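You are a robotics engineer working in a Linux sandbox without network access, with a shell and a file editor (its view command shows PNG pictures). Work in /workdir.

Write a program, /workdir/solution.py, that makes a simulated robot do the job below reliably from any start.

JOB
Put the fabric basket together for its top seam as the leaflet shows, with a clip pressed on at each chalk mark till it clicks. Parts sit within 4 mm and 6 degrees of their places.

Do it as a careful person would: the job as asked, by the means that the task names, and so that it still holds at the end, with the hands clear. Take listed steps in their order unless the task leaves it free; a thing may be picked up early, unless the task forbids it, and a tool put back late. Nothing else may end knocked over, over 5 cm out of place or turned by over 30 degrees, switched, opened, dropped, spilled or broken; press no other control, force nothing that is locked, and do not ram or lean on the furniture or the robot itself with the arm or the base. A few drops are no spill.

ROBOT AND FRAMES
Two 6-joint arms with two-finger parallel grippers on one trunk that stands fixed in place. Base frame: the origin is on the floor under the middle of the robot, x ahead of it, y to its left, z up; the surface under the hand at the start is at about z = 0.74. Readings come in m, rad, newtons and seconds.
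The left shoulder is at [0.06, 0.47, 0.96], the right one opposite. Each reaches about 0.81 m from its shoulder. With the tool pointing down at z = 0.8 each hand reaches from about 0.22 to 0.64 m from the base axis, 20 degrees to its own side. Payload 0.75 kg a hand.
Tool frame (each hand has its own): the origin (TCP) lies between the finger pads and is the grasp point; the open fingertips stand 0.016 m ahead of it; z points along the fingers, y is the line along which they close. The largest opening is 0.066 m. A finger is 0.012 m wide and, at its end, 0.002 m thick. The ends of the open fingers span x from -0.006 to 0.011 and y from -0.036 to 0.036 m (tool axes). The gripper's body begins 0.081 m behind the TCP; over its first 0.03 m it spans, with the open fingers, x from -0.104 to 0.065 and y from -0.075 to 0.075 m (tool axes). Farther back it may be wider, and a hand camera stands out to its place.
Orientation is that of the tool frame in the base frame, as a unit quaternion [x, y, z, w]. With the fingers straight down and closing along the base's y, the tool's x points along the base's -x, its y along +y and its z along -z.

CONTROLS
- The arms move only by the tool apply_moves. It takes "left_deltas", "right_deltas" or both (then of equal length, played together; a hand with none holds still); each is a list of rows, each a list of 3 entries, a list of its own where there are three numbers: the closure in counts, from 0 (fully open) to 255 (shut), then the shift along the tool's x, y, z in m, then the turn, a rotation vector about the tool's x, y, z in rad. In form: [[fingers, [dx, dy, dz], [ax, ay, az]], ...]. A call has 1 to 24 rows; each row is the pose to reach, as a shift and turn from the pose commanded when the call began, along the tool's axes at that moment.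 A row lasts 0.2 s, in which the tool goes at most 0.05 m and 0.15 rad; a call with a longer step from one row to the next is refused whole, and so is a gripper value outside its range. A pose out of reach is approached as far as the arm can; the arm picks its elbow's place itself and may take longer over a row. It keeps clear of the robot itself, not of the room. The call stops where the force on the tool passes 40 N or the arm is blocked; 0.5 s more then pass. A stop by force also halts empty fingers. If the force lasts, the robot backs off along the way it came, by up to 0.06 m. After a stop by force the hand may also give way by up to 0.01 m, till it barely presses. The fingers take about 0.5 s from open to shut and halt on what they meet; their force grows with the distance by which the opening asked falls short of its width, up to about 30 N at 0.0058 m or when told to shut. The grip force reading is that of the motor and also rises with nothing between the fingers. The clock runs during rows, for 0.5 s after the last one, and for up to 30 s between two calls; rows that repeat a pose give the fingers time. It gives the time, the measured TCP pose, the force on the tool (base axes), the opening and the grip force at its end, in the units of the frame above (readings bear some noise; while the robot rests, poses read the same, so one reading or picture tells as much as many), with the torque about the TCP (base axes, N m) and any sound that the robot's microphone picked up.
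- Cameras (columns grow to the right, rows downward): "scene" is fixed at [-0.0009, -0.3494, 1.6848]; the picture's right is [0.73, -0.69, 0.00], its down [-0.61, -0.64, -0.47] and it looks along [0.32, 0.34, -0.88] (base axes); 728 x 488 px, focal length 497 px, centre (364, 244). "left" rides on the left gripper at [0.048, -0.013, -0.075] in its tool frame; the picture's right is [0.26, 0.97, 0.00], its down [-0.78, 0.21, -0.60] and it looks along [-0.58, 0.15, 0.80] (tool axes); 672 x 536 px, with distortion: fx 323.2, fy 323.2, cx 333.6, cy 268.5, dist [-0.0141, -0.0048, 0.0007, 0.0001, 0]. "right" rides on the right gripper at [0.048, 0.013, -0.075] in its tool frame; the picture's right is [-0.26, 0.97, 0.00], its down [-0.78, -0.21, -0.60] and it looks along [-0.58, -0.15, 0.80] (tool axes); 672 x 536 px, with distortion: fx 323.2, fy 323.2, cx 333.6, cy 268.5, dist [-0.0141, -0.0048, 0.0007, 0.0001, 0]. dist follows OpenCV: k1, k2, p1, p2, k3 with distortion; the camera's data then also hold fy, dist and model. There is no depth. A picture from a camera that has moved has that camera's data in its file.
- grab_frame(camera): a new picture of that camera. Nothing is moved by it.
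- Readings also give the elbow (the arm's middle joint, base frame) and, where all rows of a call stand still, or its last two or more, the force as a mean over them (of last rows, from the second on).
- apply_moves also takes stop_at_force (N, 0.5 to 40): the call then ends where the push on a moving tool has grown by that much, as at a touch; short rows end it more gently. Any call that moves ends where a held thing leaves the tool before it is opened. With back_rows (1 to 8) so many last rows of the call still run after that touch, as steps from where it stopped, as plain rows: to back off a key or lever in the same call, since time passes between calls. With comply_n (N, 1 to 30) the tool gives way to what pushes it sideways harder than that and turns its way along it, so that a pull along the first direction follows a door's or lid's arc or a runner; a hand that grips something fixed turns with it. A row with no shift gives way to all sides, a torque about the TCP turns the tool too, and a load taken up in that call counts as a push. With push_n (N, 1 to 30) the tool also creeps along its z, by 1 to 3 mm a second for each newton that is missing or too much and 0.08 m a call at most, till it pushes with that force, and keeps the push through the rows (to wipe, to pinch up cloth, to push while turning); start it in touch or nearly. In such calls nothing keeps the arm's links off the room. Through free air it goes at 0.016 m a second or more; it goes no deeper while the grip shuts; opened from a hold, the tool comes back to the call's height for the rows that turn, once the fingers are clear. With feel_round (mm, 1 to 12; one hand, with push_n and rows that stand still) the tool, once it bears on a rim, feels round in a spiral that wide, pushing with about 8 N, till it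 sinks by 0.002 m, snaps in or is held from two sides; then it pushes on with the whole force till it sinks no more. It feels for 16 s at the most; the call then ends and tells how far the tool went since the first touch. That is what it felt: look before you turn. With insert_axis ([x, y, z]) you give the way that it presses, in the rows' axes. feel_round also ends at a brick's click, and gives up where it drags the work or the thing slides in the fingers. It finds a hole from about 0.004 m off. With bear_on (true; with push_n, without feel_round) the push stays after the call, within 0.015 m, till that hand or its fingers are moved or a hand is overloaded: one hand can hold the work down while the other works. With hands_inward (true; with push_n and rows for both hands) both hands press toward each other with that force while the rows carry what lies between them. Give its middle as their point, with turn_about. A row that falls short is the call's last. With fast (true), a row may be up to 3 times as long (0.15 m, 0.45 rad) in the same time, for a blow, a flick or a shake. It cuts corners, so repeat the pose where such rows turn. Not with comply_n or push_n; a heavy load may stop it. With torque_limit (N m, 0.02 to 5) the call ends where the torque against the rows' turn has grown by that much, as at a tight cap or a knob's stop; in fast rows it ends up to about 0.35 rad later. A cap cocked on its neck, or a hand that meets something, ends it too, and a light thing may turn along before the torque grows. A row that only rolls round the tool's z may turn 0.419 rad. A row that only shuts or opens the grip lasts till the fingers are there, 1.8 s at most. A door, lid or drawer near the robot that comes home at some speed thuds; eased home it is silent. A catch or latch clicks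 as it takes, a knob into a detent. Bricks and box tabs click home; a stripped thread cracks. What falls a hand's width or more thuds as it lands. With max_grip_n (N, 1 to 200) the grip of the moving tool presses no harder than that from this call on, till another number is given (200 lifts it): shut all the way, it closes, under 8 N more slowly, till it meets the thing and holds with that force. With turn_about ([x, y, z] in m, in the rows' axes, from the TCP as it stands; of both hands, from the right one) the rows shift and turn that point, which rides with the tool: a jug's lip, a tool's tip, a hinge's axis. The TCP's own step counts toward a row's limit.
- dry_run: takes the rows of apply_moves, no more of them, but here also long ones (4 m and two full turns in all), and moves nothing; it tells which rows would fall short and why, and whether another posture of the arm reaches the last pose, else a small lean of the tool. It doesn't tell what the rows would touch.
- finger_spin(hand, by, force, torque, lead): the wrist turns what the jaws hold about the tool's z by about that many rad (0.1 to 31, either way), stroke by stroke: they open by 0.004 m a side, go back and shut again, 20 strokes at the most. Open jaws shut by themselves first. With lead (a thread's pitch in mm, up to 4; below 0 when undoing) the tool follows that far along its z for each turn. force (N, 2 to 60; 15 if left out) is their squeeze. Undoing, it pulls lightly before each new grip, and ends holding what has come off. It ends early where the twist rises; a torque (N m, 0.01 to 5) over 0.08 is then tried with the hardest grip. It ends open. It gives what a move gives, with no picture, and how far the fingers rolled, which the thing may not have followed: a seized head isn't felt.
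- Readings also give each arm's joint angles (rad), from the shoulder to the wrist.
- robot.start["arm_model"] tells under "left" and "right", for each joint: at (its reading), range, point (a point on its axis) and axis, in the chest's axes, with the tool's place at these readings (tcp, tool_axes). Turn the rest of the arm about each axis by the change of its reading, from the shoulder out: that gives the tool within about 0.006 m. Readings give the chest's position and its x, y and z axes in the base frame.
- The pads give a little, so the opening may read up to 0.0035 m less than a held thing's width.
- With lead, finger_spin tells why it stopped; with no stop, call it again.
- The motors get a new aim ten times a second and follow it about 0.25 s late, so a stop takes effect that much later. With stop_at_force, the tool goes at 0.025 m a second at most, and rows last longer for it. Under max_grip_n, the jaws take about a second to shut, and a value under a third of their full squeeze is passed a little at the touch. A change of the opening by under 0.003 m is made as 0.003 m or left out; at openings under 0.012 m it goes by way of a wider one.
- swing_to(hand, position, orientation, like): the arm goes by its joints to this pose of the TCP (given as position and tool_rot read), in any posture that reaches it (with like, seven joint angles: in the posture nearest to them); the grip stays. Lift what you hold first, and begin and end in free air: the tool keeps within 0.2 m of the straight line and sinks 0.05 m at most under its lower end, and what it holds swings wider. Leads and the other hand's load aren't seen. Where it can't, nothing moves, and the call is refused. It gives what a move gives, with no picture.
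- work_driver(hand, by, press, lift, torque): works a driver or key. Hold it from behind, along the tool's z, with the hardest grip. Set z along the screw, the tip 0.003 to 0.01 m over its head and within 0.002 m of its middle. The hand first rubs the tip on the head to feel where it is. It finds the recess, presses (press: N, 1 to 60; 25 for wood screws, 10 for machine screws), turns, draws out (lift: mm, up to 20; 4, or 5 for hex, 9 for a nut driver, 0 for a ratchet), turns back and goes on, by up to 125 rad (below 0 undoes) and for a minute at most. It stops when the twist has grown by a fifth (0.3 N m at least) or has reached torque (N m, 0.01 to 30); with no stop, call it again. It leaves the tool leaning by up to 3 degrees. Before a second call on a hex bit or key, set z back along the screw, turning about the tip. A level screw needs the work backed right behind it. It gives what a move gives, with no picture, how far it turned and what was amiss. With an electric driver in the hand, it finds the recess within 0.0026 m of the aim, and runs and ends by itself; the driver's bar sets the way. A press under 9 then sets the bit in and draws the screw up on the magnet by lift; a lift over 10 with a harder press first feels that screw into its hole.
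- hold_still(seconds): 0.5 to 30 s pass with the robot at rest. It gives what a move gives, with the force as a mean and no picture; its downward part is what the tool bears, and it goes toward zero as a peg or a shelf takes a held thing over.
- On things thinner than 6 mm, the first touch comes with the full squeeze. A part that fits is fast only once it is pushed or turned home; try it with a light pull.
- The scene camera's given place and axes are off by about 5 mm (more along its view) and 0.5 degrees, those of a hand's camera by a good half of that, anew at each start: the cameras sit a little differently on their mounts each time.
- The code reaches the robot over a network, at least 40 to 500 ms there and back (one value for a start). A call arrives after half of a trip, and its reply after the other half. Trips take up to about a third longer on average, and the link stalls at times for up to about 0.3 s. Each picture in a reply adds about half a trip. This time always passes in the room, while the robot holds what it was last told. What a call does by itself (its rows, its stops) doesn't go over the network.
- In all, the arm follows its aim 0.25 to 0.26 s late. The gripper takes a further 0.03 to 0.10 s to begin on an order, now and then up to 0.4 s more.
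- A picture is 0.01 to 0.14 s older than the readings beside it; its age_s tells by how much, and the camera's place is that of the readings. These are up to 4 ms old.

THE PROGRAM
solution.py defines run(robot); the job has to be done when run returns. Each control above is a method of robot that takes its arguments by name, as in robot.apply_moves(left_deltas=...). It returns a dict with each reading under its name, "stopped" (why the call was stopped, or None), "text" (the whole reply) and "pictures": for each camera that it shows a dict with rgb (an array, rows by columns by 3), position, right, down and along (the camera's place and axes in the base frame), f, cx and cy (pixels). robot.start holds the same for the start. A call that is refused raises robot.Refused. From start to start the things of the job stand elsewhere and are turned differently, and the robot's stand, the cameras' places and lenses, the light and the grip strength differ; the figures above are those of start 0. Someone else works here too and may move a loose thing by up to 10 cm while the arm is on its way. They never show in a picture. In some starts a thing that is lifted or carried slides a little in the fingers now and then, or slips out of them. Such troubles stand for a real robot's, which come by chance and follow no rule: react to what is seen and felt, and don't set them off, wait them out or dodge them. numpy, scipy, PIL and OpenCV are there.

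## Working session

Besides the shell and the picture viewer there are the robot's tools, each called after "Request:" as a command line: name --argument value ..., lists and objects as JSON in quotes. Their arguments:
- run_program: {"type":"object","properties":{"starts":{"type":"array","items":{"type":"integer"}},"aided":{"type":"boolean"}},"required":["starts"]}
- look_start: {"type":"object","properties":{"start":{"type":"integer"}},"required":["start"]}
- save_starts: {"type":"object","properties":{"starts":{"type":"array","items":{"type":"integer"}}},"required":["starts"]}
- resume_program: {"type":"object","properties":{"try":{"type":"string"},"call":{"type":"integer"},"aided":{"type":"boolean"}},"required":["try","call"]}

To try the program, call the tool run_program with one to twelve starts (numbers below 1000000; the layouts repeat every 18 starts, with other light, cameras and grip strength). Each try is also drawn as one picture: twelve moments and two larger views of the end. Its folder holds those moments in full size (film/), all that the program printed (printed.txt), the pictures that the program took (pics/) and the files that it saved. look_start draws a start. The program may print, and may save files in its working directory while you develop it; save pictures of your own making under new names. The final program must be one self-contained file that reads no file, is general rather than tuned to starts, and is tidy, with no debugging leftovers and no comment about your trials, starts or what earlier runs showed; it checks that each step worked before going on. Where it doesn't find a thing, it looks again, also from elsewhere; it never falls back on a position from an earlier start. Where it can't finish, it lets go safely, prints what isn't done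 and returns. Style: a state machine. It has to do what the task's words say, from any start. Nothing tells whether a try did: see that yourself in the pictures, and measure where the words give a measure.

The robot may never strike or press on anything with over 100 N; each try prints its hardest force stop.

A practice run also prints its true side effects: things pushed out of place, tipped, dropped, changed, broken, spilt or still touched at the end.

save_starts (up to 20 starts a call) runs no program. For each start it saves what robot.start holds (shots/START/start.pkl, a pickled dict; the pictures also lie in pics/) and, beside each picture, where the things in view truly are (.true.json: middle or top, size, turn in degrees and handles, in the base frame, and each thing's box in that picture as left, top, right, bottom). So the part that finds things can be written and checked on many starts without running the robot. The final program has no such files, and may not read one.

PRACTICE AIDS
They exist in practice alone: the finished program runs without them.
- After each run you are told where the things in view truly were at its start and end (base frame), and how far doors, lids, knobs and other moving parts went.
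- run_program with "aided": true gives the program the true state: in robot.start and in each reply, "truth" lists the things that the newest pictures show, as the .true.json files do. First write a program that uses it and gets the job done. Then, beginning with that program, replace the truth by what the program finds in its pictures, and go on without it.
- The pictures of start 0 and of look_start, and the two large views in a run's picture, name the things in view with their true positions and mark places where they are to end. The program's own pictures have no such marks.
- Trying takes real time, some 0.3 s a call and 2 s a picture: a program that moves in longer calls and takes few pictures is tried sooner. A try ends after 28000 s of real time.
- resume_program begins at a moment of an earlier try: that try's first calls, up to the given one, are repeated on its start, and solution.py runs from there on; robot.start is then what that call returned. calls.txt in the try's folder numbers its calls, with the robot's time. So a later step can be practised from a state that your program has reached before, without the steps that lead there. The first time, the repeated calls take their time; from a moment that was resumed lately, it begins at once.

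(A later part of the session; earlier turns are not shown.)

```bash
cd /workdir && ls && wc -l src/*.py && cat src/g_job.py
```

```text
dev
pics
runs
shots
solution.py
src
start0
v
   84 src/a_geom.py
  395 src/b_vision.py
  137 src/c_models.py
  102 src/d_hand.py
  255 src/e_arm.py
  102 src/f_clips.py
  728 src/g_job.py
 1803 total


# ---------------------------------------------------------------- the job

PARKED = {'left': Pose([0.26, 0.42, 1.02], DOWN), 'right': Pose([0.28, -0.40, 1.02], DOWN)}
HALF_TURN = flat(0, 0, 0, np.pi)
FLIPS = (Pose(), HALF_TURN)
AJAR = 0.026


class Part:
    """A big thing that is searched by its colour: its model, outer size, level and the least share of a good fit."""

    def __init__(self, name, model, colour, size, level, need):
        self.name, self.model, self.colour, self.size, self.level, self.need = name, model, colour, size, level, need


SHELL_PART = Part('shell', SHELL, 'deep red', (0.19, 0.14, 0.1), TABLE, 0.72)
LINED_PART = Part('shell', LINED, 'deep red', (0.19, 0.14, 0.1), TABLE, 0.6)
BASKET_PART = Part('shell', BASKET, 'deep red', (0.19, 0.14, 0.1), TABLE, 0.6)
LINING_PART = Part('lining', LINING, 'stripes', (0.18, 0.13, 0.096), MAT, 0.72)
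PAD_PART = Part('pad', PAD, 'deep red', (0.167, 0.117, 0.004), MAT, 0.75)
RACK_PART = Part('rack', RACK, 'felt', (0.28, 0.28, 0.008), TABLE, 0.58)


def pinch(point, yaw, tilt):
    """A tool pose on an upright wall that runs along yaw; the camera is ahead and the fingers lean ahead by tilt."""
    return Pose(point, rz(yaw) @ ry(-tilt) @ rz(np.pi) @ DOWN)


def wall_grips(half_x, half_y, z, tilts):
    """Grips on the middle of a box's walls."""
    return [pinch(rz(a) @ [r, 0, 0] + [0, 0, z], a + b, rad(t)) for t in tilts
            for a, r in zip(rad([0, 180, 90, 270]), (half_x, half_x, half_y, half_y)) for b in rad([90, -90])]


def upright(pose, level=None):
    return flat(*pose.p[:2], pose.p[2] if level is None else level, pose.yaw)


class Insert:
    """The lining or the pad: its grips, its level at home, and the shell before and after it went in."""

    def __init__(self, part, grips, home, before, after):
        self.name, self.part, self.grips, self.home, self.before, self.after = part.name, part, grips, home, before, after


class Sheet:
    """A stiffener or handle: where it waits in the rack, and its wall and final level in the basket."""

    def __init__(self, name, model, length, height, slot, along, wall, level):
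        self.name, self.model, self.length, self.height, self.wall, self.level = name, model, length, height, wall, level
        self.in_rack = flat(slot / 1000, along, 0.008, np.pi / 2)
        self.home = wall.shifted(0, 0, level)
        self.corner = Pose([length / 2, 0, 0])


def inserts():
    tab_grips = [pinch([0, 0, 0.03], a, rad(t)) for t in (0, 10, -10, 20, -20, 28, -28) for a in (0, np.pi)]
    return [Insert(LINING_PART, wall_grips(0.0873, 0.0623, 0.088, (0, 12, -12, 24, -24, 35, -35)), 0.004, SHELL_PART, LINED_PART),
            Insert(PAD_PART, tab_grips, 0.007, LINED_PART, BASKET_PART)]


def sheets():
    long_walls = [flat(0, s * 0.06525, 0) for s in (1, -1)]
    short_walls = [flat(s * 0.09025, 0, 0, np.pi / 2) for s in (1, -1)]
    return ([Sheet('long stiffener', LONG_CARD, 0.154, 0.092, x, 0.062, w, 0.004) for x, w in zip(SLOTS[1:], long_walls)]
            + [Sheet('short stiffener', SHORT_CARD, 0.104, 0.058, x, -0.09, w, 0.004) for x, w in zip(SLOTS[1:], short_walls)]
            + [Sheet('handle', HANDLE, 0.104, 0.102, SLOTS[0], y, w, 0.062) for y, w in zip((-0.072, 0.072), short_walls)])


class Scene:
    """What is known of the things on the table, and what is still to be done."""

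    def __init__(self):
        self.place = {'shell': flat(0.45, 0.05, TABLE), 'lining': flat(0.5, 0.38, MAT),
                      'pad': flat(0.38, 0.38, MAT), 'rack': flat(0.44, -0.23, TABLE)}
        self.inserts, self.sheets = inserts(), sheets()
        self.seats = [flat(x / 1000, s * 0.0655, RIM - 0.019) for s in (-1, 1) for x in MARKS]
        self.fitted, self.spots, self.arms = [], [], []
        self.surveyed = self.on_bench = False

    def fittings(self, basket):
        return [(model, basket * pose) for model, pose in self.fitted]

    def waiting(self):
        return [(sheet.model, self.place['rack'] * sheet.in_rack) for sheet in self.sheets]

    def obstacles(self, arm, but=None):
        """The things that an arm has to keep clear of, without its load and the clip at the spot `but`."""
        rack, basket = self.place['rack'], self.place['shell']
        things = [(RACK, rack), (MAT_BULK, flat(0.45, 0.38, TABLE))]
        if self.sheets:
            things.append((STREWN_BULK, rack))
        things += [(HAND_BULK, other.now) for other in self.arms if other is not arm]
        things += self.waiting()[arm.load in (LONG_CARD, SHORT_CARD, HANDLE):]
        things += [(SPOT_BULK, flat(*p[:2], TABLE)) for p in self.spots if p is not but]
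        if not self.surveyed:
            return things + [(MAT_BULK, flat(0.45, y, TABLE + 0.01)) for y in (-0.3, 0.05)]
        if arm.load is not BASKET:
            bulks = {HANDLE: HANDLE_BULK, CLIP: CLIP_BULK}
            things += [(BASKET_BULK, basket)] + [(bulks[m], pose) for m, pose in self.fittings(basket) if m in bulks]
        return things + [(SIDE_WALL, flat(*rack.p))]

    def undone(self):
        return [x.name for x in self.inserts + self.sheets] + ['clip'] * len(self.seats)


class Job:
    """The states of the job are the methods that return the name of the next state."""

    def __init__(self, robot):
        self.scene = Scene()
        self.left, self.right = self.scene.arms = [Arm(robot, side, self.scene) for side in ('left', 'right')]
        self.place = self.scene.place
        self.source = self.target = self.bench = self.failed = None
        self.setbacks = 0

    # ------------------------------------------------------------ finding and grasping

    def locate(self, arm, part, distance=0.25, swing=0, slant=25):
        """Fits a standing part where it was last seen; else searches around, also from other sides."""
        guess = upright(self.place[part.name], part.level)
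        spread = (0.01, 0.01, 0.004, 0.015, 0.015, 0.06) if len(arm.sightings) > 2 else (0.02, 0.02, 0.015, 0.05, 0.05, 0.1)
        aim, far = guess.p, distance

        def fit_from(pose):
            others = self.scene.fittings(pose) if part is BASKET_PART else []
            others += [(a.load, a.now * a.held) for a in self.scene.arms if a.load]
            return fit_outline(shot, part.model, pose, spread, (25, 12, 5), others)

        for attempt in range(8):
            shot = arm.look_at(aim * [1, 1, 0] + [0, 0, part.level + part.size[2] / 2], far, swing, slant)
            fit = fit_from(guess)
            if fit.share < part.need:
                starts = [p * flat(0, 0, 0, a) for p in search_box([shot], part.colour, part.size, part.level, aim, 0.22)
                          for a in (0, -0.15, 0.15)]
                period = np.pi / 2 if part is RACK_PART else np.pi
                starts = [flat(*p.p, guess.yaw + wrap(p.yaw - guess.yaw, period)) for p in starts]
                fit = max((fit_from(p) for p in starts), key=lambda f: f.share * (f.count > 50))
            log('  locate', part.name, attempt, f'{fit.share:.2f}', fit.count, pp(fit.pose))  #D
            draw(shot, [fit], part.name)  #D
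            if fit.share >= part.need and fit.count > 50:
                guess, self.place[part.name] = upright(fit.pose, part.level), upright(fit.pose)
                if far == distance and np.linalg.norm((guess.p - aim)[:2]) < 0.04:
                    return shot, fit.pose
                aim, far = guess.p, distance
            else:
                swing += (50, -100)[attempt % 2]
                aim, far = guess.p + 0.08 * (attempt > 1) * rz(2.1 * attempt)[0], 0.38
        raise Setback(f'the {part.name} is not found')

    def calibrate(self, arm, part, views):
        """Learns the arm's joint offsets from several views of one part."""
        name = len(arm.sightings)
        for distance, swing, slant in views:
            before = self.place[part.name]
            shot, pose = self.locate(arm, part, distance, swing, slant)
            if pose.apart(before)[0] > (0.012 if len(arm.sightings) > 2 else 0.035):
                name = len(arm.sightings)
            pose = arm.learn(shot, pose, part.level, part.size[2], name)
            self.place[part.name] = upright(pose, part.level)
            log('  learn', pp(pose), np.degrees(arm.offset))  #D

    def grasp(self, arm, model, pose, hold, thickness, rise=0.03):
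        """Closes the open hand on a part and checks the opening."""
        arm.arrive(pose * hold, rise=rise)
        self.source = arm.goal
        arm.fingers(0)
        arm.load, arm.held = model, arm.now.inv() * pose
        log('  grasp', pv(hold), pv(arm.held * hold), arm.gap)  #D
        if not max(0.0006, thickness - 0.0035) < arm.gap < thickness + 0.002:
            arm.fingers(0.035)
            raise Setback('the grip has missed')

    def pick_up(self, arm, part, pose, hold, thickness):
        """Goes over a big part, looks whether it still stands there and lifts it."""
        arm.fingers(0.036)
        arm.travel(arm.raised(pose * hold, (pose * hold).p[2] + 0.055))
        shot = arm.look()
        fit = fit_outline(shot, part.model, pose, (0.003, 0.003, 0.002, 0.008, 0.008, 0.02), (12, 5), pivot=hold.p)
        log('  before', f'{fit.share:.2f}', fit.count, pv(pose.inv() * fit.pose))  #D
        draw(shot, [fit], 'before')  #D
        if fit.share < 0.5:
            raise Setback(f'the {part.name} is no longer there')
        self.grasp(arm, part.model, upright(fit.pose).shifted(fit.pose(hold.p) - upright(fit.pose)(hold.p)), hold, thickness)
        arm.rise(0.03)

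    def in_hand(self, arm, shot, play, others=()):
        """Fits the held part. play: how far it may have slid along and across the pads, and turned between them."""
        def fit_with(wider, swing, reaches):
            spread = np.array([wider * play[0], play[1], wider * play[0], 0.008, wider * play[2], 0.008])
            axes = arm.held.R.T ** 2
            return fit_outline(shot, arm.load, arm.now * Pose([0, 0, 0], ry(swing)) * arm.held,
                               np.r_[axes @ spread[:3], axes @ spread[3:]], reaches, others, pivot=arm.held.inv().p)

        fit = fit_with(1, 0, (14, 6))
        if fit.share < 0.8:
            wide = max((fit_with(3, swing, (30, 12, 5)) for swing in (0, -0.1, 0.1, -0.22, 0.22)), key=lambda f: f.share * f.count)
            fit = wide if wide.share > fit.share + 0.1 else fit
        log('  in hand', f'{fit.share:.2f}', fit.count, pv((arm.now * arm.held).inv() * fit.pose))  #D
        return fit

    def basket_in(self, shot, arm):
        """Refits the basket in a picture from close above it."""
        before = upright(self.place['shell'], TABLE)
        others = self.scene.fittings(before) + [(arm.load, arm.now * arm.held)] * (arm.load is not None)
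        fit = max((fit_outline(shot, BASKET, before, (far, far, 0.002, 0.008, 0.008, 5 * far), reaches, others)
                   for far, reaches in ((0.004, (10, 5)), (0.01, (26, 12, 5)))), key=lambda f: f.count)
        log('  basket', f'{fit.share:.2f}', fit.count, pv(before.inv() * fit.pose))  #D
        if fit.share < 0.5 or fit.count < 25:
            draw(shot, [fit], 'lost')  #D
            raise Setback('the basket is not where it was')
        self.place['shell'] = fit.pose
        return fit

    def let_sink(self, arm):
        """Lets go of a part that slides home by itself, and feels that it has left the fingers."""
        load, held = arm.load, arm.held
        arm.fingers(AJAR)
        arm.fingers(0)
        if arm.gap > 0.0006:
            arm.load, arm.held = load, held
            raise Blocked('it does not sink in')
        arm.fingers(AJAR)

    def withdraw(self, arm):
        arm.rise(0.05, 0.015)
        arm.fingers(OPEN)

    def park(self, arm):
        if arm.goal.apart(PARKED[arm.side])[0] > 0.02:
            arm.travel(PARKED[arm.side])

    def next_step(self):
        self.setbacks, scene = 0, self.scene
        if scene.inserts:
            return 'take_insert'
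        if not scene.on_bench:
            return 'choose_bench'
        return 'take_sheet' if scene.sheets else 'take_clip' if scene.seats else 'finish'

    # ------------------------------------------------------------ states: lining and pad

    def survey(self):
        self.calibrate(self.right, RACK_PART, ((0.33, -30, 25), (0.3, 50, 30), (0.3, -90, 25), (0.26, -10, 45)))
        self.park(self.right)
        self.calibrate(self.left, SHELL_PART, ((0.3, 0, 30), (0.27, 60, 25), (0.27, -50, 25), (0.24, 20, 45)))
        self.scene.surveyed = True
        return self.next_step()

    def take_insert(self):
        arm, insert, shell = self.left, self.scene.inserts[0], self.place['shell']
        self.park(self.right)
        arm.fingers(OPEN)
        pose = upright(self.locate(arm, insert.part, 0.24)[1])

        def merit(option):
            start, end = pose * option[0], shell * option[1] * option[0]
            room = arm.leeway(start, start.shifted(0, 0, 0.06), end, end.shifted(0, 0, 0.125))
            return min(room, 0.2) - 0.003 * slope(start) + 0.2 * end.p[1] - 10 * (room < 0)

        hold, self.target = max(((h, f) for h in insert.grips for f in FLIPS), key=merit)
        self.pick_up(arm, insert.part, pose, hold, 0.0025 if insert.part is LINING_PART else 0.004)
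        return 'put_insert'

    def watch_insert(self, insert):
        """The right hand's camera sees how the part in the left hand really hangs over the shell."""
        arm, shell = self.left, self.place['shell']
        carried = arm.now * arm.held
        shot, seen = self.locate(self.right, insert.before, 0.36, -10, 55)
        fits = [fit_outline(shot, arm.load, guess, (0.005, 0.005, 0.004, 0.02, 0.02, 0.02), (16, 6), [(insert.before.model, seen)],
                            pivot=arm.held.inv().p) for guess in (seen * shell.inv() * carried, carried)]
        fit = max(fits, key=lambda f: f.count)
        relative = seen.inv() * fit.pose
        log('  watch', f'{fit.share:.2f}', fit.count, pv((shell.inv() * carried).inv() * relative), pv(self.target.inv() * relative))  #D
        draw(shot, [fit, Fit(seen)], 'watch')  #D
        tell('shell', insert.name)  #D
        draw(arm.look(), [Fit(carried), Fit(shell)], 'own')  #D
        if fit.share < 0.6:
            raise Setback(f'the {insert.name} does not hang in the hand as it should')
        yaw = carried.yaw - relative.yaw
        self.place['shell'] = flat(*(carried.p - rz(yaw) @ relative.p)[:2], shell.p[2], yaw)
        arm.held = arm.now.inv() * self.place['shell'] * relative
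        return self.target.inv() * relative

    def lowest(self, tool, heights):
        """The first of some heights at which the fingers, shut or ajar, stay clear of the basket's walls."""
        walls = [(SHELL_BULK, self.place['shell'])]
< truncated lines 307-443 >
...d as it should')
        swing = fit.pose.apart(arm.now * arm.held)[1]
        arm.held = arm.now.inv() * fit.pose
        return swing

    def see_gap(self, shot):
        """Refits the basket to the part of its rim where the held sheet's leading corner goes."""
        arm, sheet = self.right, self.scene.sheets[0]
        spot = self.target([sheet.length / 2 - 0.0006 * slope(arm.held), 0, RIM])
        fit = match_rim(shot, self.place['shell'], spot, [(arm.load, arm.now * arm.held)])
        log('  gap', f'{fit.share:.2f}', fit.count, self.target.R.T @ (self.place['shell'].inv() * fit.pose).p * 1000)  #D
        draw(shot, [Fit(arm.now * arm.held), fit], 'over')  #D
        if fit.share > 0.6 and fit.count > 12:
            self.place['shell'] = fit.pose

    def put_sheet(self):
        """The tilted sheet goes in by its leading corner, slides up to the rib there, and is set level."""
        arm, sheet = self.right, self.scene.sheets[0]
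        aside, twist = ((0, 0), (0, 0), (0.8, 0), (-0.8, 0), (0, 0.6), (0, -0.6))[self.setbacks % 6]

        def corner(ahead, height, out=0.0, lift=0.01):
            return Pose([sheet.length / 2 + ahead, aside / 1000 + out, RIM + height], rz(rad(twist)) @ ry(lift / sheet.length))

        def tool(*where, **how):
            return self.place['shell'] * self.target * corner(*where, **how) * sheet.corner.inv() * arm.held.inv()

        def arrive(*where):
            across = np.diag([0.3, 1, 0.3]) @ (self.place['shell'] * self.target).R.T
            arm.arrive(tool(*where), (arm.held * sheet.corner).p, 0.0004, across, 0.018, 4)
            return arm.look()

        def miss():
            off = tool(-0.003, 0.003)((arm.held * sheet.corner).p) - (arm.now * arm.held * sheet.corner).p
            log('   miss', off @ (self.place['shell'] * self.target).R * 1000)  #D
            return abs(off @ (self.place['shell'] * self.target).R[:, 1])

        if self.setbacks > 1:
            self.locate(arm, BASKET_PART, 0.3)
        arm.travel(tool(-0.003, 0.03, 0.012), 0.03)
        shot = arm.look()
        self.basket_in(shot, arm)
        self.see_held_sheet(shot)
        shot = arrive(-0.003, 0.007, 0.011)
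        self.see_held_sheet(shot)
        self.see_gap(shot)
        for _ in range(3):
            self.see_gap(arrive(-0.003, 0.003))
            if miss() < 0.0006:
                break
        arm.sink(arm.goal.shifted(0, 0, -0.008), step=0.0015)
        arm.sink(tool(0.0015, -0.006), tool(0.0015, -0.02), step=0.0015)
        shot = arm.look()
        self.see_gap(shot)
        if self.see_held_sheet(shot) > rad(2):
            raise Blocked(f'the {sheet.name} has caught on the rim')
        depth = self.lowest(lambda d: tool(0, -d, lift=0), np.arange(RIM - sheet.level - 0.002, 0, -0.001))
        arm.sink(tool(0, -0.022, lift=0), tool(0, -depth, lift=0), step=0.004, stop_at_force=14)
        if sheet.model is not HANDLE:
            self.let_sink(arm)
        arm.fingers(AJAR)
        self.withdraw(arm)
        return 'check_sheet'

    def check_sheet(self):
        arm, sheet = self.right, self.scene.sheets[0]
        if sheet.model is HANDLE:
            basket = self.place['shell']
            home = basket * sheet.home
            shot = arm.look_at(home([0, 0, 0.05]), 0.22, 0, 45)
            basket = self.basket_in(shot, arm).pose
            home = basket * sheet.home
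            fit = fit_outline(shot, HANDLE, home, (0.002, 0.0005, 0.004, 0.03, 0.05, 0.005), (14, 6), [(BASKET, basket)], pivot=(0, 0, 0.03))
            log('  check', f'{fit.share:.2f}', fit.count, pv(home.inv() * fit.pose))  #D
            draw(shot, [fit], 'check')  #D
        tell('stiff', 'handle', 'shell')  #D
        self.scene.fitted.append((sheet.model, sheet.home))
        self.scene.sheets.pop(0)
        self.scene.spots.clear()
        return self.next_step()

    # ------------------------------------------------------------ states: clips

    def see_clips(self, point, distance, swing):
        """Looks at a part of the table and notes the loose clips there."""
        scene, shot = self.scene, self.right.look_at(point, distance, swing, 15)
        fast = np.array([pose(CLIP_MIDDLE) for model, pose in scene.fittings(self.place['shell']) if model is CLIP] + [[0, 0, 0]])
        for spot in green_spots(shot):
            x, y, _ = self.place['rack'].inv()(spot)
            on_rim = np.linalg.norm(np.cross(fast - shot.camera.p, unit(spot - shot.camera.p)), axis=1).min() < 0.022
            if -0.25 < x < 0.17 and -0.43 < y < 0.4 and not on_rim and shot.sample(shot.free, shot.project(spot[None]))[0]:
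                if all(np.linalg.norm(spot - p) > 0.018 for p in scene.spots):
                    scene.spots.append(spot)
        log('  spots', np.round(np.array(scene.spots).reshape(-1, 3)[:, :2] * 1000).tolist())  #D
        draw(shot, [], 'spots')  #D

    def find_clips(self):
        scene, rack = self.scene, self.place['rack']
        self.right.fingers(OPEN)
        self.locate(self.right, RACK_PART, 0.3)
        scene.spots.clear()
        for x, y in ((-0.07, 0.13), (-0.07, -0.1), (-0.1, -0.3), (0.06, 0.2), (0.06, -0.05), (0.0, -0.27)):
            self.see_clips(rack([x, y, 0.02]), 0.28, 40 * (self.setbacks % 3))
            if len(scene.spots) >= len(scene.seats):
                break
        if not scene.spots:
            raise Setback('no loose clip is found')
        scene.spots.sort(key=lambda p: np.linalg.norm(p - self.place['shell'].p))
        return 'take_clip' if scene.on_bench else 'choose_bench'

    def can_grip(self, tool, obstacles):
        arm = self.right
        return (abs(tool.R[2, 1]) < 0.2 and slope(tool) < 56 and arm.leeway(tool, tool.shifted(0, 0, 0.03)) > 0.03
                and clearance(tool, AJAR, obstacles) > 0)

    def seat_for(self, hold, obstacles):
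        """The next seat, the way round that suits a grip best; none for a grip that can't press the clip on."""
        if abs(hold.R[1, 1]) < 0.9 or slope(hold) > 28 or not self.scene.on_bench:
            return None
        seats = [self.scene.seats[0] * flip for flip in FLIPS]
        tools = [self.place['shell'] * seat * hold for seat in seats]
        merits = [min(self.right.leeway(tool, tool.shifted(0, 0, 0.045)) / 10, clearance(tool, AJAR, obstacles) + 0.003) for tool in tools]
        return seats[np.argmax(merits)] if max(merits) > 0 else None

    def free_places(self, near):
        """Places on the table and the rack where a clip can be put down, the best first."""
        rack, basket = self.place['rack'], self.place['shell']
        table = [(x, y, 0) for x in np.arange(-0.15, 0.06, 0.025) for y in (0.185, 0.21, -0.185, -0.22, -0.26, -0.3)]
        lanes = [(x, y, 0.008) for x in (-0.078, -0.02) for y in np.arange(-0.1, 0.11, 0.025)]
        places = [p for p in rack(table + lanes) if all(np.linalg.norm((p - q)[:2]) > 0.04 for q in self.scene.spots if q is not near)
                  and all((np.abs(b.inv()(p)[:2]) > [0.13, 0.105]).any() for b in (basket, self.bench))]
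        return sorted(places, key=lambda p: np.linalg.norm((p - near)[:2]) + 20 * (p[2] - TABLE) + 3 * max(0, rack.p[0] - 0.12 - p[0]))

    def rest_for(self, hold, attitude, obstacles, near):
        """A pose in which a clip in this grip can be put down, and from which it can be taken on."""
        turns = [ATTITUDES[attitude] * flip for flip in FLIPS]
        turns = [t for t in turns if abs((t * hold).R[2, 1]) < 0.2 and slope(t * hold) < 56]
        onward = [g for g in CLIP_GRIPS if round(slope(g)) == (0 if attitude == 'upright' else 45)
                  and (attitude != 'upright' or abs(g.R[1, 1]) > 0.9)]
        for place in self.free_places(near)[:25] if turns else ():
            poses = [flat(*place, yaw) * t for yaw in rad(np.arange(0, 360, 15)) for t in turns]
            for pose in sorted(poses, key=lambda p: -self.right.leeway(p * hold))[:10]:
                if self.can_grip(pose * hold, obstacles) and any(self.can_grip(pose * g, obstacles) for g in onward):
                    return pose
        return None

    def take_clip(self):
        arm, scene, rack = self.right, self.scene, self.place['rack']
        if not scene.spots:
            return 'find_clips'
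        spot = scene.spots[0]
        scene.spots.append(scene.spots.pop(0))
        arm.fingers(OPEN)
        shots = [arm.look_at(spot, 0.15, swing + 30 * (self.setbacks % 3), 45) for swing in (-40, 40)]
        hiding = [(RACK, rack), (BASKET_BULK, self.place['shell'])]
        clip = match_clip(shots, spot, rack, hiding)
        for shot in shots: draw(shot, [], 'clip')  #D
        log('  clip', clip.attitude, pp(clip.base), f'{clip.share:.2f}')  #D
        if clip.share < 0.6:
            scene.spots.pop()
            raise Setback('there is no clip at this spot')
        spot[:2] = clip.middle[:2]
        obstacles = scene.obstacles(arm, spot)
        grips = [g for g in CLIP_GRIPS if self.can_grip(clip.pose * g, obstacles)]
        grips.sort(key=lambda g: max(slope(clip.pose * g), slope(g) - 7) + 100 * max(0, 0.15 - arm.leeway(clip.pose * g)))
        hold = next((g for g in grips if slope(g) < 21 and self.seat_for(g, obstacles)), None)
        for attitude in ('upright', 'on its side', 'on a leg'):
            hold = hold or next((g for g in grips if self.rest_for(g, attitude, obstacles, spot)), None)
        if hold is None:
            raise Setback('there is no room to take this clip')
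        log('  grip', len(grips), pv(hold), round(slope(clip.pose * hold)), round(slope(hold)))  #D
        arm.fingers(AJAR)
        arm.travel((clip.pose * hold).shifted(0, 0, 0.028))
        shot = arm.look()
        clip = refine_clip(shot, clip, hiding, 0.006, 0)
        log('  before', pp(clip.base), f'{clip.share:.2f}')  #D
        draw(shot, [], 'before')  #D
        if clip.share < 0.55:
            raise Setback('the clip is no longer there')
        width = 0.014 if abs(hold.R[0, 1]) > 0.9 else 0.012 if slope(hold) < 21 else 0.016
        self.grasp(arm, CLIP, clip.pose, hold, width, 0.022)
        arm.held = hold.inv()
        scene.spots.pop()
        arm.rise(0.028, 0.006)
        return 'carry_clip'

    def see_held_clip(self, shot):
        arm = self.right
        fit = held_clip(shot, arm.now, arm.held)
        log('  in hand', f'{fit.share:.2f}', fit.count, pv((arm.now * arm.held).inv() * fit.pose))  #D
        if fit.share < 0.5:
            draw(shot, [fit], 'lost')  #D
            raise Setback('the clip does not sit in the hand as it should')
        arm.held = arm.now.inv() * fit.pose
        return fit

    def carry_clip(self):
        arm, obstacles = self.right, self.scene.obstacles(self.right)
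        shot = arm.look()
        fit = self.see_held_clip(shot)
        draw(shot, [fit], 'held')  #D
        hold = arm.held.inv()
        self.target = self.seat_for(hold, obstacles)
        if self.target:
            return 'press_clip'
        for attitude in ('upright', 'on its side', 'on a leg'):
            self.target = self.target or self.rest_for(hold, attitude, obstacles, arm.now.p)
        if not self.target:
            raise Setback('there is no room to put this clip down')
        return 'rest_clip'

    def rest_clip(self):
        arm = self.right
        log('  rest', pp(self.target), round(slope(self.target * arm.held.inv())))  #D
        arm.travel(self.target.shifted(0, 0, 0.025) * arm.held.inv())
        shot = arm.look()
        fit = self.see_held_clip(shot)
        draw(shot, [fit], 'held')  #D
        arm.arrive(self.target.shifted(0, 0, 0.005) * arm.held.inv(), arm.held.p, 0.0015)
        arm.line(self.target.shifted(0, 0, -0.0005) * arm.held.inv(), step=0.0015)
        log('      down', (arm.now.p - arm.goal.p) * 1000, arm.force)  #D
        arm.fingers(0.032)
        arm.rise(0.035, 0.006)
        self.scene.spots.insert(0, np.r_[self.target(CLIP_MIDDLE)[:2], TABLE + 0.021])
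        return 'take_clip' if self.scene.on_bench else 'choose_bench'

    def press_clip(self):
        arm, scene = self.right, self.scene

        def tool(height):
            return (self.place['shell'] * self.target).shifted(0, 0, height) * arm.held.inv()

        arm.travel(tool(0.043))
        for _ in range(5):
            shot = arm.look()
            fit = self.see_held_clip(shot)
            basket = self.basket_in(shot, arm)
            draw(shot, [fit, basket], 'over')  #D
            miss = (self.place['shell'] * self.target).inv() * arm.now * arm.held
            log('   miss', pv(miss))  #D
            if (np.abs(miss.p - [0, 0, 0.023]) < [0.0013, 0.001, 0.003]).all() and miss.apart(Pose())[1] < 0.04:
                break
            arm.arrive(tool(0.023), arm.held.p, 0.0008)
        else:
            raise Setback('the clip does not come over its mark')
        arm.sink(tool(0.012), step=0.003)
        arm.line(tool(-0.001), step=0.003)
        log('      down', (arm.now.p - arm.goal.p) * 1000, arm.force)  #D
        for force in (14, 21, 27):
            arm.press(0.6 * force, 0.85 * force, force, force)
            log('      press', force, (arm.now.p - arm.goal.p) * 1000, arm.force, arm.heard)  #D
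            if 'snap' in arm.heard:
                break
        else:
            arm.press(15, 5, 0)
            raise Setback('the clip has not clicked')
        scene.fitted.append((CLIP, scene.seats.pop(0)))
        arm.press(0.5 * force, 0.2 * force, 0)
        arm.fingers(AJAR)
        arm.rise(0.035)
        return self.next_step()

    # ------------------------------------------------------------ states: setbacks and the end

    def recover(self):
        """Backs off, then tries the failed step again, from its pick if the part has been lost."""
        for arm in self.scene.arms:
            if not arm.holding:
                arm.fingers(max(AJAR, arm.gap))
            if arm.goal.p[2] < 1.0:
                arm.rise(0.03)
        if self.failed in LOST and not any(arm.holding for arm in self.scene.arms):
            return LOST[self.failed]
        return self.failed

    def finish(self):
        for arm in self.scene.arms:
            arm.fingers(OPEN)
            self.park(arm)
        tell('clip', 'shell')  #D
        return None

    def give_up(self):
        print('Not done:', ', '.join(self.scene.undone()))
        return None


LOST = {'put_insert': 'take_insert', 'put_basket': 'take_basket', 'put_sheet': 'take_sheet',
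        'carry_clip': 'find_clips', 'rest_clip': 'find_clips', 'press_clip': 'find_clips'}


def run(robot):
    job, state = dev_job(robot)  #D
    while state:
        checkpoint(job, state)  #D
        try:
            state = getattr(job, state)()
        except (Setback, robot.Refused) as trouble:
            print(f'Setback in {state}: {trouble}')
            log(f'SETBACK in {state}: {trouble}')  #D
            job.setbacks += 1
            if state != 'recover':
                job.failed = state
            state = 'recover' if job.setbacks < 6 else 'give_up'
```

```bash
cd /workdir && cat src/e_arm.py && cat dev/mk.py
```

```text
# ---------------------------------------------------------------- the arms

SHOULDER = {'left': np.array([0.06, 0.47, 0.96]), 'right': np.array([0.06, -0.47, 0.96])}
FLANGE = np.array([[0, 0, 1], [0, 1, 0], [-1, 0, 0.0]])
UPPER, ELBOW_OFFSET, FOREARM, HAND = 0.3, 0.0596, 0.3, 0.1997
LIMITS = np.array([[-2.9, 2.9], [-1.7, 1.15], [0.55, 3.0], [-2.0, 2.0], [0.3, 2.12], [-2.96, 2.96]])
STICKING = np.array([0.0026, 0.0102, 0.0078, 0.004, 0.0037, 0.003])  # rad that an aim must lead a joint to move it
STIFFNESS = np.array([300, 300, 300, 100, 100, 100])  # N m / rad
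OPEN = 0.066


def joints_for(side, pose):
    """The six joint angles for a tool pose; a pose too far away gives a stretched elbow."""
    w = pose.p - HAND * pose.R[:, 2] - SHOULDER[side]
    swing, r = np.arctan2(w[1], w[0]), np.hypot(w[0], w[1])
    link, kink = np.hypot(ELBOW_OFFSET, UPPER), np.arctan2(ELBOW_OFFSET, UPPER)
    bend = np.arccos(np.clip((w @ w - link ** 2 - FOREARM ** 2) / (2 * link * FOREARM), -1, 1))
    lift = np.arctan2(r, w[2]) - np.arctan2(FOREARM * np.sin(bend), link + FOREARM * np.cos(bend)) - kink
    M = (rz(swing) @ ry(lift + bend + kink - np.pi / 2)).T @ pose.R @ FLANGE.T
    return np.array([swing, lift, bend + kink, np.arctan2(M[1, 0], -M[2, 0]),
                     np.arccos(np.clip(M[0, 0], -1, 1)), np.arctan2(M[0, 1], M[0, 2])])


def pose_at(side, q):
    upper, fore = rz(q[0]) @ ry(q[1]), rz(q[0]) @ ry(q[1] + q[2] - np.pi / 2)
    R = fore @ rx(q[3]) @ ry(q[4]) @ rx(q[5]) @ FLANGE
    return Pose(SHOULDER[side] + upper @ [ELBOW_OFFSET, 0, UPPER] + FOREARM * fore[:, 0] + HAND * R[:, 2], R)


class Setback(Exception):
    """A step didn't work out."""


class Blocked(Setback):
    """A move was out of reach or was stopped on its way."""


class Arm:
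    """One arm. Poses are true ones: the joints' offsets are learned from what its camera sees."""

    def __init__(self, robot, side, scene):
        self.robot, self.side, self.scene = robot, side, scene
        self.offset = np.zeros(6)
        self.mount = camera_mount(side)
        self.mounts, self.sightings = [], []
        self.grip, self.load, self.held = 0, None, None
        self.take(robot.start)
        self.restart()
        self.balance = white_balance(robot.start['pictures'][side], side)
        self.learn_mount(robot.start['pictures'][side])

    def take(self, reply):
        read = Pose(reply[self.side + '_position'], Rotation.from_quat(reply[self.side + '_tool_rot']).as_matrix())
        self.q = joints_for(self.side, read)
        self.gap = reply[self.side + '_finger_gap']
        self.force = np.array(reply[self.side + '_wrist_force'])
        self.heard = str(reply.get('heard', ''))

    def restart(self):
        """Takes the measured joints as the commanded ones."""
        self.want, self.aim = self.q.copy(), self.q.copy()
        self.way, self.bias, self.biases = np.zeros(6), np.zeros(6), []

    @property
    def now(self):
        return pose_at(self.side, self.q + self.offset)

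    @property
    def goal(self):
        return pose_at(self.side, self.want + self.offset)

    def joints(self, pose):
        return joints_for(self.side, pose) - self.offset

    def leeway(self, *poses):
        """How far (rad) the joints stay inside their working range at the poses; negative out of reach."""
        q = np.array([self.joints(pose) for pose in poses])
        return min((q - LIMITS[:, 0]).min(), (LIMITS[:, 1] - q).min())

    def room(self, pose, obstacles):
        """The room to spare around the hand and its load."""
        carried = self.held(self.load.P[::len(self.load.P) // 150 + 1]) if self.load else np.zeros((0, 3))
        return clearance(pose, round(self.gap, 3), obstacles, carried)

    # ------------------------------------------------------------ moving

    def aims_for(self, path):
        """The aims that make the joints follow a path: each leads its joint by the friction's share."""
        aims = []
        for q in path:
            self.way = np.clip(self.way + (q - self.want) / 0.001, -1, 1)
            self.want = q
            aims.append(q + self.bias + STICKING * self.way)
        return aims

    def send(self, aims, **options):
        """Plays joint aims, one a row; steps that are too long for a row are split."""
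        path, last = [], self.aim
        for q in aims:
            far, angle = pose_at(self.side, last).apart(pose_at(self.side, q))
            n = int(max(far / 0.045, angle / 0.135, np.abs(q - last).max() / 0.2)) + 1
            path += [last + (q - last) * (i + 1) / n for i in range(n)]
            last = q
        for first in range(0, len(path), 24):
            part = path[first:first + 24]
            back = pose_at(self.side, self.aim).inv()
            steps = [back * pose_at(self.side, q) for q in part]
            rows = [[self.grip, s.p.tolist(), turn_of(s.R).tolist()] for s in steps]
            reply = self.robot.apply_moves(**{self.side + '_deltas': rows}, **options)
            self.take(reply)
            DEV.setdefault('moves', []).append((DEV['robot'].n, self.side, np.array([self.aim] + part), self.q, self.force, self.grip, self.want))  #D
            self.aim = part[-1]
            if reply['stopped']:
                self.restart()
                raise Blocked(reply['stopped'])

    def straight(self, start, pose, step):
        if self.leeway(pose) < min(-0.05, self.leeway(start)):
            raise Blocked('out of reach')
        far, angle = start.apart(pose)
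        n = int(max(far, 0.25 * angle) / step) + 1
        return [self.joints(start.toward(pose, (i + 1) / n)) for i in range(n)]

    def line(self, *poses, step=0.02, **options):
        """Straight moves through the poses, with at most `step` metres a row."""
        path = sum((self.straight(a, b, step) for a, b in zip((self.goal,) + poses, poses)), [])
        self.send(self.aims_for(path), **options)

    def raised(self, pose, height):
        """The pose at a height or above it, drawn toward the shoulder where reach demands it."""
        high = pose.shifted(0, 0, max(0, height - pose.p[2]))
        inward = unit((SHOULDER[self.side] - pose.p) * [1, 1, 0])
        need = min(0, self.leeway(pose))
        return max((high.shifted(inward * d) for d in np.arange(0, 0.2, 0.005)), key=lambda p: min(need, self.leeway(p)))

    def rise(self, by, step=0.008):
        self.line(self.raised(self.goal, self.goal.p[2] + by), step=step)

    def travel(self, pose, step=0.035):
        """Up to the lowest height that is free, across by the joints and down again."""
        start, obstacles = self.goal, self.scene.obstacles(self)
        for height in np.arange(min(start.p[2], pose.p[2]), 1.07, 0.015):
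            ends = self.raised(start, height), self.raised(pose, height)
            a, b = self.joints(ends[0]), self.joints(ends[1])
            n = int(max(ends[0].apart(ends[1])[0], 0.27 * np.abs(a - b).max()) / step) + 1
            across = [a + (b - a) * i / n for i in range(n + 1)]
            if all(self.room(pose_at(self.side, q + self.offset), obstacles) > 0.015 for q in across):
                break
        up, down = self.straight(start, ends[0], step), self.straight(ends[1], pose, step)
        aims = self.aims_for(up)
        if self.biases:
            self.bias = min(self.biases, key=lambda known: np.abs(known[0] - down[-1]) @ [2, 2, 2, 1, 1, 0.3])[1]
        self.send(aims + self.aims_for(across[1:] + down))

    def arrive(self, pose, point=(0, 0, 0), within=0.001, weights=np.diag([1, 1, 0.6]), rise=0.02, tries=3):
        """Comes down onto a pose by a short stroke, which friction lets repeat well, till `point` is on its place."""
        q, top = self.joints(pose), self.raised(pose, pose.p[2] + rise)
        onward = np.where(self.joints(pose.shifted(0, 0, -0.01)) - q > -0.0005, 1, -1)
        run_up = onward * np.array([0.005, 0.003, 0.005, 0.008, 0.006, 0.012])
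        stroke = [self.joints(top.toward(pose, s)) - (1 - s) * run_up for s in (0, 0.25, 0.5, 0.7, 0.87, 1)]
        for _ in range(tries):
            self.send(self.aims_for(self.straight(self.goal, top, 0.02)[:-1] + stroke[:1] + stroke))
            now = self.now
            miss, twist = pose(point) - now(point), turn_of(pose.R @ now.R.T)
            log('      stroke', (weights @ miss) * 1000, twist * 1000)  #D
            if np.linalg.norm(weights @ miss) < within and np.linalg.norm(twist) < 0.009:
                break
            twist *= ramp(np.linalg.norm(twist), 0.002, 0.008)
            self.bias = self.bias + 0.9 * (self.joints(pose.turned(turn(twist), pose(point)).shifted(miss)) - q)
        self.biases = [(q, self.bias)] + self.biases[:40]
        if np.linalg.norm(miss) > 0.006:
            self.bias, self.biases = np.zeros(6), []
            raise Blocked('something is in the way')

    def sink(self, *poses, step=0.002, **options):
        """Goes down through the poses; a setback if the load stays behind."""
        self.line(*poses, step=step, **options)
        log('      sink', (self.now.p - self.goal.p) * 1000, turn_of(self.now.R @ self.goal.R.T) * 1000, self.force)  #D
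        if self.now.p[2] - self.goal.p[2] > 0.0025 and self.force[2] > 5.5:
            raise Blocked('it does not go in')

    def press(self, *newtons):
        """Pushes straight down with one force after the other, a row each."""
        drop = np.array([self.goal.p[2] - pose_at(self.side, self.want + self.offset + 1e-4 * e).p[2] for e in np.eye(6)])
        rest, = self.aims_for([self.want])
        self.send([rest + force * drop / 1e-4 / STIFFNESS for force in newtons])

    def fingers(self, gap):
        grip = int(round(255 * (1 - gap / OPEN)))
        if gap > 0:
            self.load = self.held = None
        if grip != self.grip:
            self.grip = grip
            self.send([self.aim] * 2)

    @property
    def holding(self):
        return self.load is not None and self.gap > 0.0006

    # ------------------------------------------------------------ looking

    def look(self):
        picture = self.robot.grab_frame(camera=self.side)['pictures'][self.side]
        if self.gap > 0.064 and len(self.mounts) < 7:
            self.learn_mount(picture)
        shot = Shot(picture, self.now * self.mount, self.balance)
        shot.q = self.q
        hide_fingers(shot, self.now, self.gap)
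        return shot

    def learn_mount(self, picture):
        mount, share = find_mount(picture, self.side, self.gap)
        if share > 0.5:
            nominal = camera_mount(self.side).R
            self.mounts.append(np.r_[mount.p, turn_of(mount.R @ nominal.T)])
            x = np.median(self.mounts, 0)
            self.mount = Pose(x[:3], turn(x[3:]) @ nominal)

    def learn(self, shot, pose, level, height, name):
        """Refits the joints' offsets to all sightings of upright things, which stood still under one name."""
        seen = shot.camera.inv() * pose * Pose([0, 0, height])
        self.sightings.append((name, level + height, shot.q, seen))

        def misses(offset):
            groups = {}
            for key, z, q, seen in self.sightings:
                groups.setdefault(key, []).append((pose_at(self.side, q + offset) * self.mount * seen, z))
            out = [offset / 0.025]
            for group in groups.values():
                v = np.array([np.r_[T.p - [0, 0, z], T.R[:2, 2], wrap(T.yaw - group[0][0].yaw, np.pi)] for T, z in group])
                out.append(((v - np.median(v, 0) * [1, 1, 0, 0, 0, 1]) / [0.001, 0.001, 0.001, 0.007, 0.007, 0.004]).ravel())
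            return np.concatenate(out)

        self.offset = least_squares(misses, self.offset, loss='soft_l1', x_scale=0.01, max_nfev=15).x
        shot.camera = pose_at(self.side, shot.q + self.offset) * self.mount
        return shot.camera * seen * Pose([0, 0, -height])

    def view(self, point, distance, yaw, slant):
        """The tool pose that shows a point in the free part of the picture, looking along yaw, slant from upright."""
        R = rz(yaw) @ ry(rad(25) - slant) @ DOWN
        sight = unit(self.mount.R @ [0, -0.2, 1])
        return Pose(point - R @ (self.mount.p + distance * sight), R)

    def look_at(self, point, distance, swing=0.0, slant=25):
        """Looks at a point, swung (degrees) from the direction that the shoulder sees it in, as far as there is room."""
        outward, obstacles = np.arctan2(*(point - SHOULDER[self.side])[1::-1]), self.scene.obstacles(self)
        changes = [(a, b, c) for a in range(-180, 180, 20) for b in range(-25, 40, 5) for c in (1, 1.25, 1.6)]
        for a, b, c in sorted(changes, key=lambda x: np.hypot(x[0] / 2, x[1]) + 45 * (x[2] - 1)):
            pose = self.view(point, distance * c, outward + rad(swing + a), rad(slant + b))
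            if self.leeway(pose, pose.shifted(0, 0, 0.02)) > 0.08 and self.room(pose, obstacles) > 0.018:
                self.travel(pose)
                return self.look()
        raise Blocked('there is no place to look from')
#!/usr/bin/env python3
"""mk.py [final] | [resume RUN CALL [STATE]] [extra.py]"""
import sys, glob, re, ast
a=sys.argv[1:]; src=''.join(open(f).read() for f in sorted(glob.glob('/workdir/src/*.py')))
if a[:1]==['final']:
    src=''.join(l for l in src.splitlines(True) if not l.rstrip().endswith('#D'))
else:
    src+=open('/workdir/dev/xlib.py').read()
    for f in a:
        if f.endswith('.py'): src+=open(f).read()
    a=[x for x in a if not x.endswith('.py')]
    if a[:1]==['resume']:
        f=sorted(glob.glob(f'/workdir/runs/{a[1]}/c{int(a[2]):04d}_*.ck'))[0]; print(f)
        src+=f"\nRESUME=({open(f,'rb').read()!r},{int(a[2])},{(a[3] if len(a)>3 else None)!r})\n"
ast.parse(src); open('/workdir/solution.py','w').write(src); print(src.count('\n'),'lines')
```

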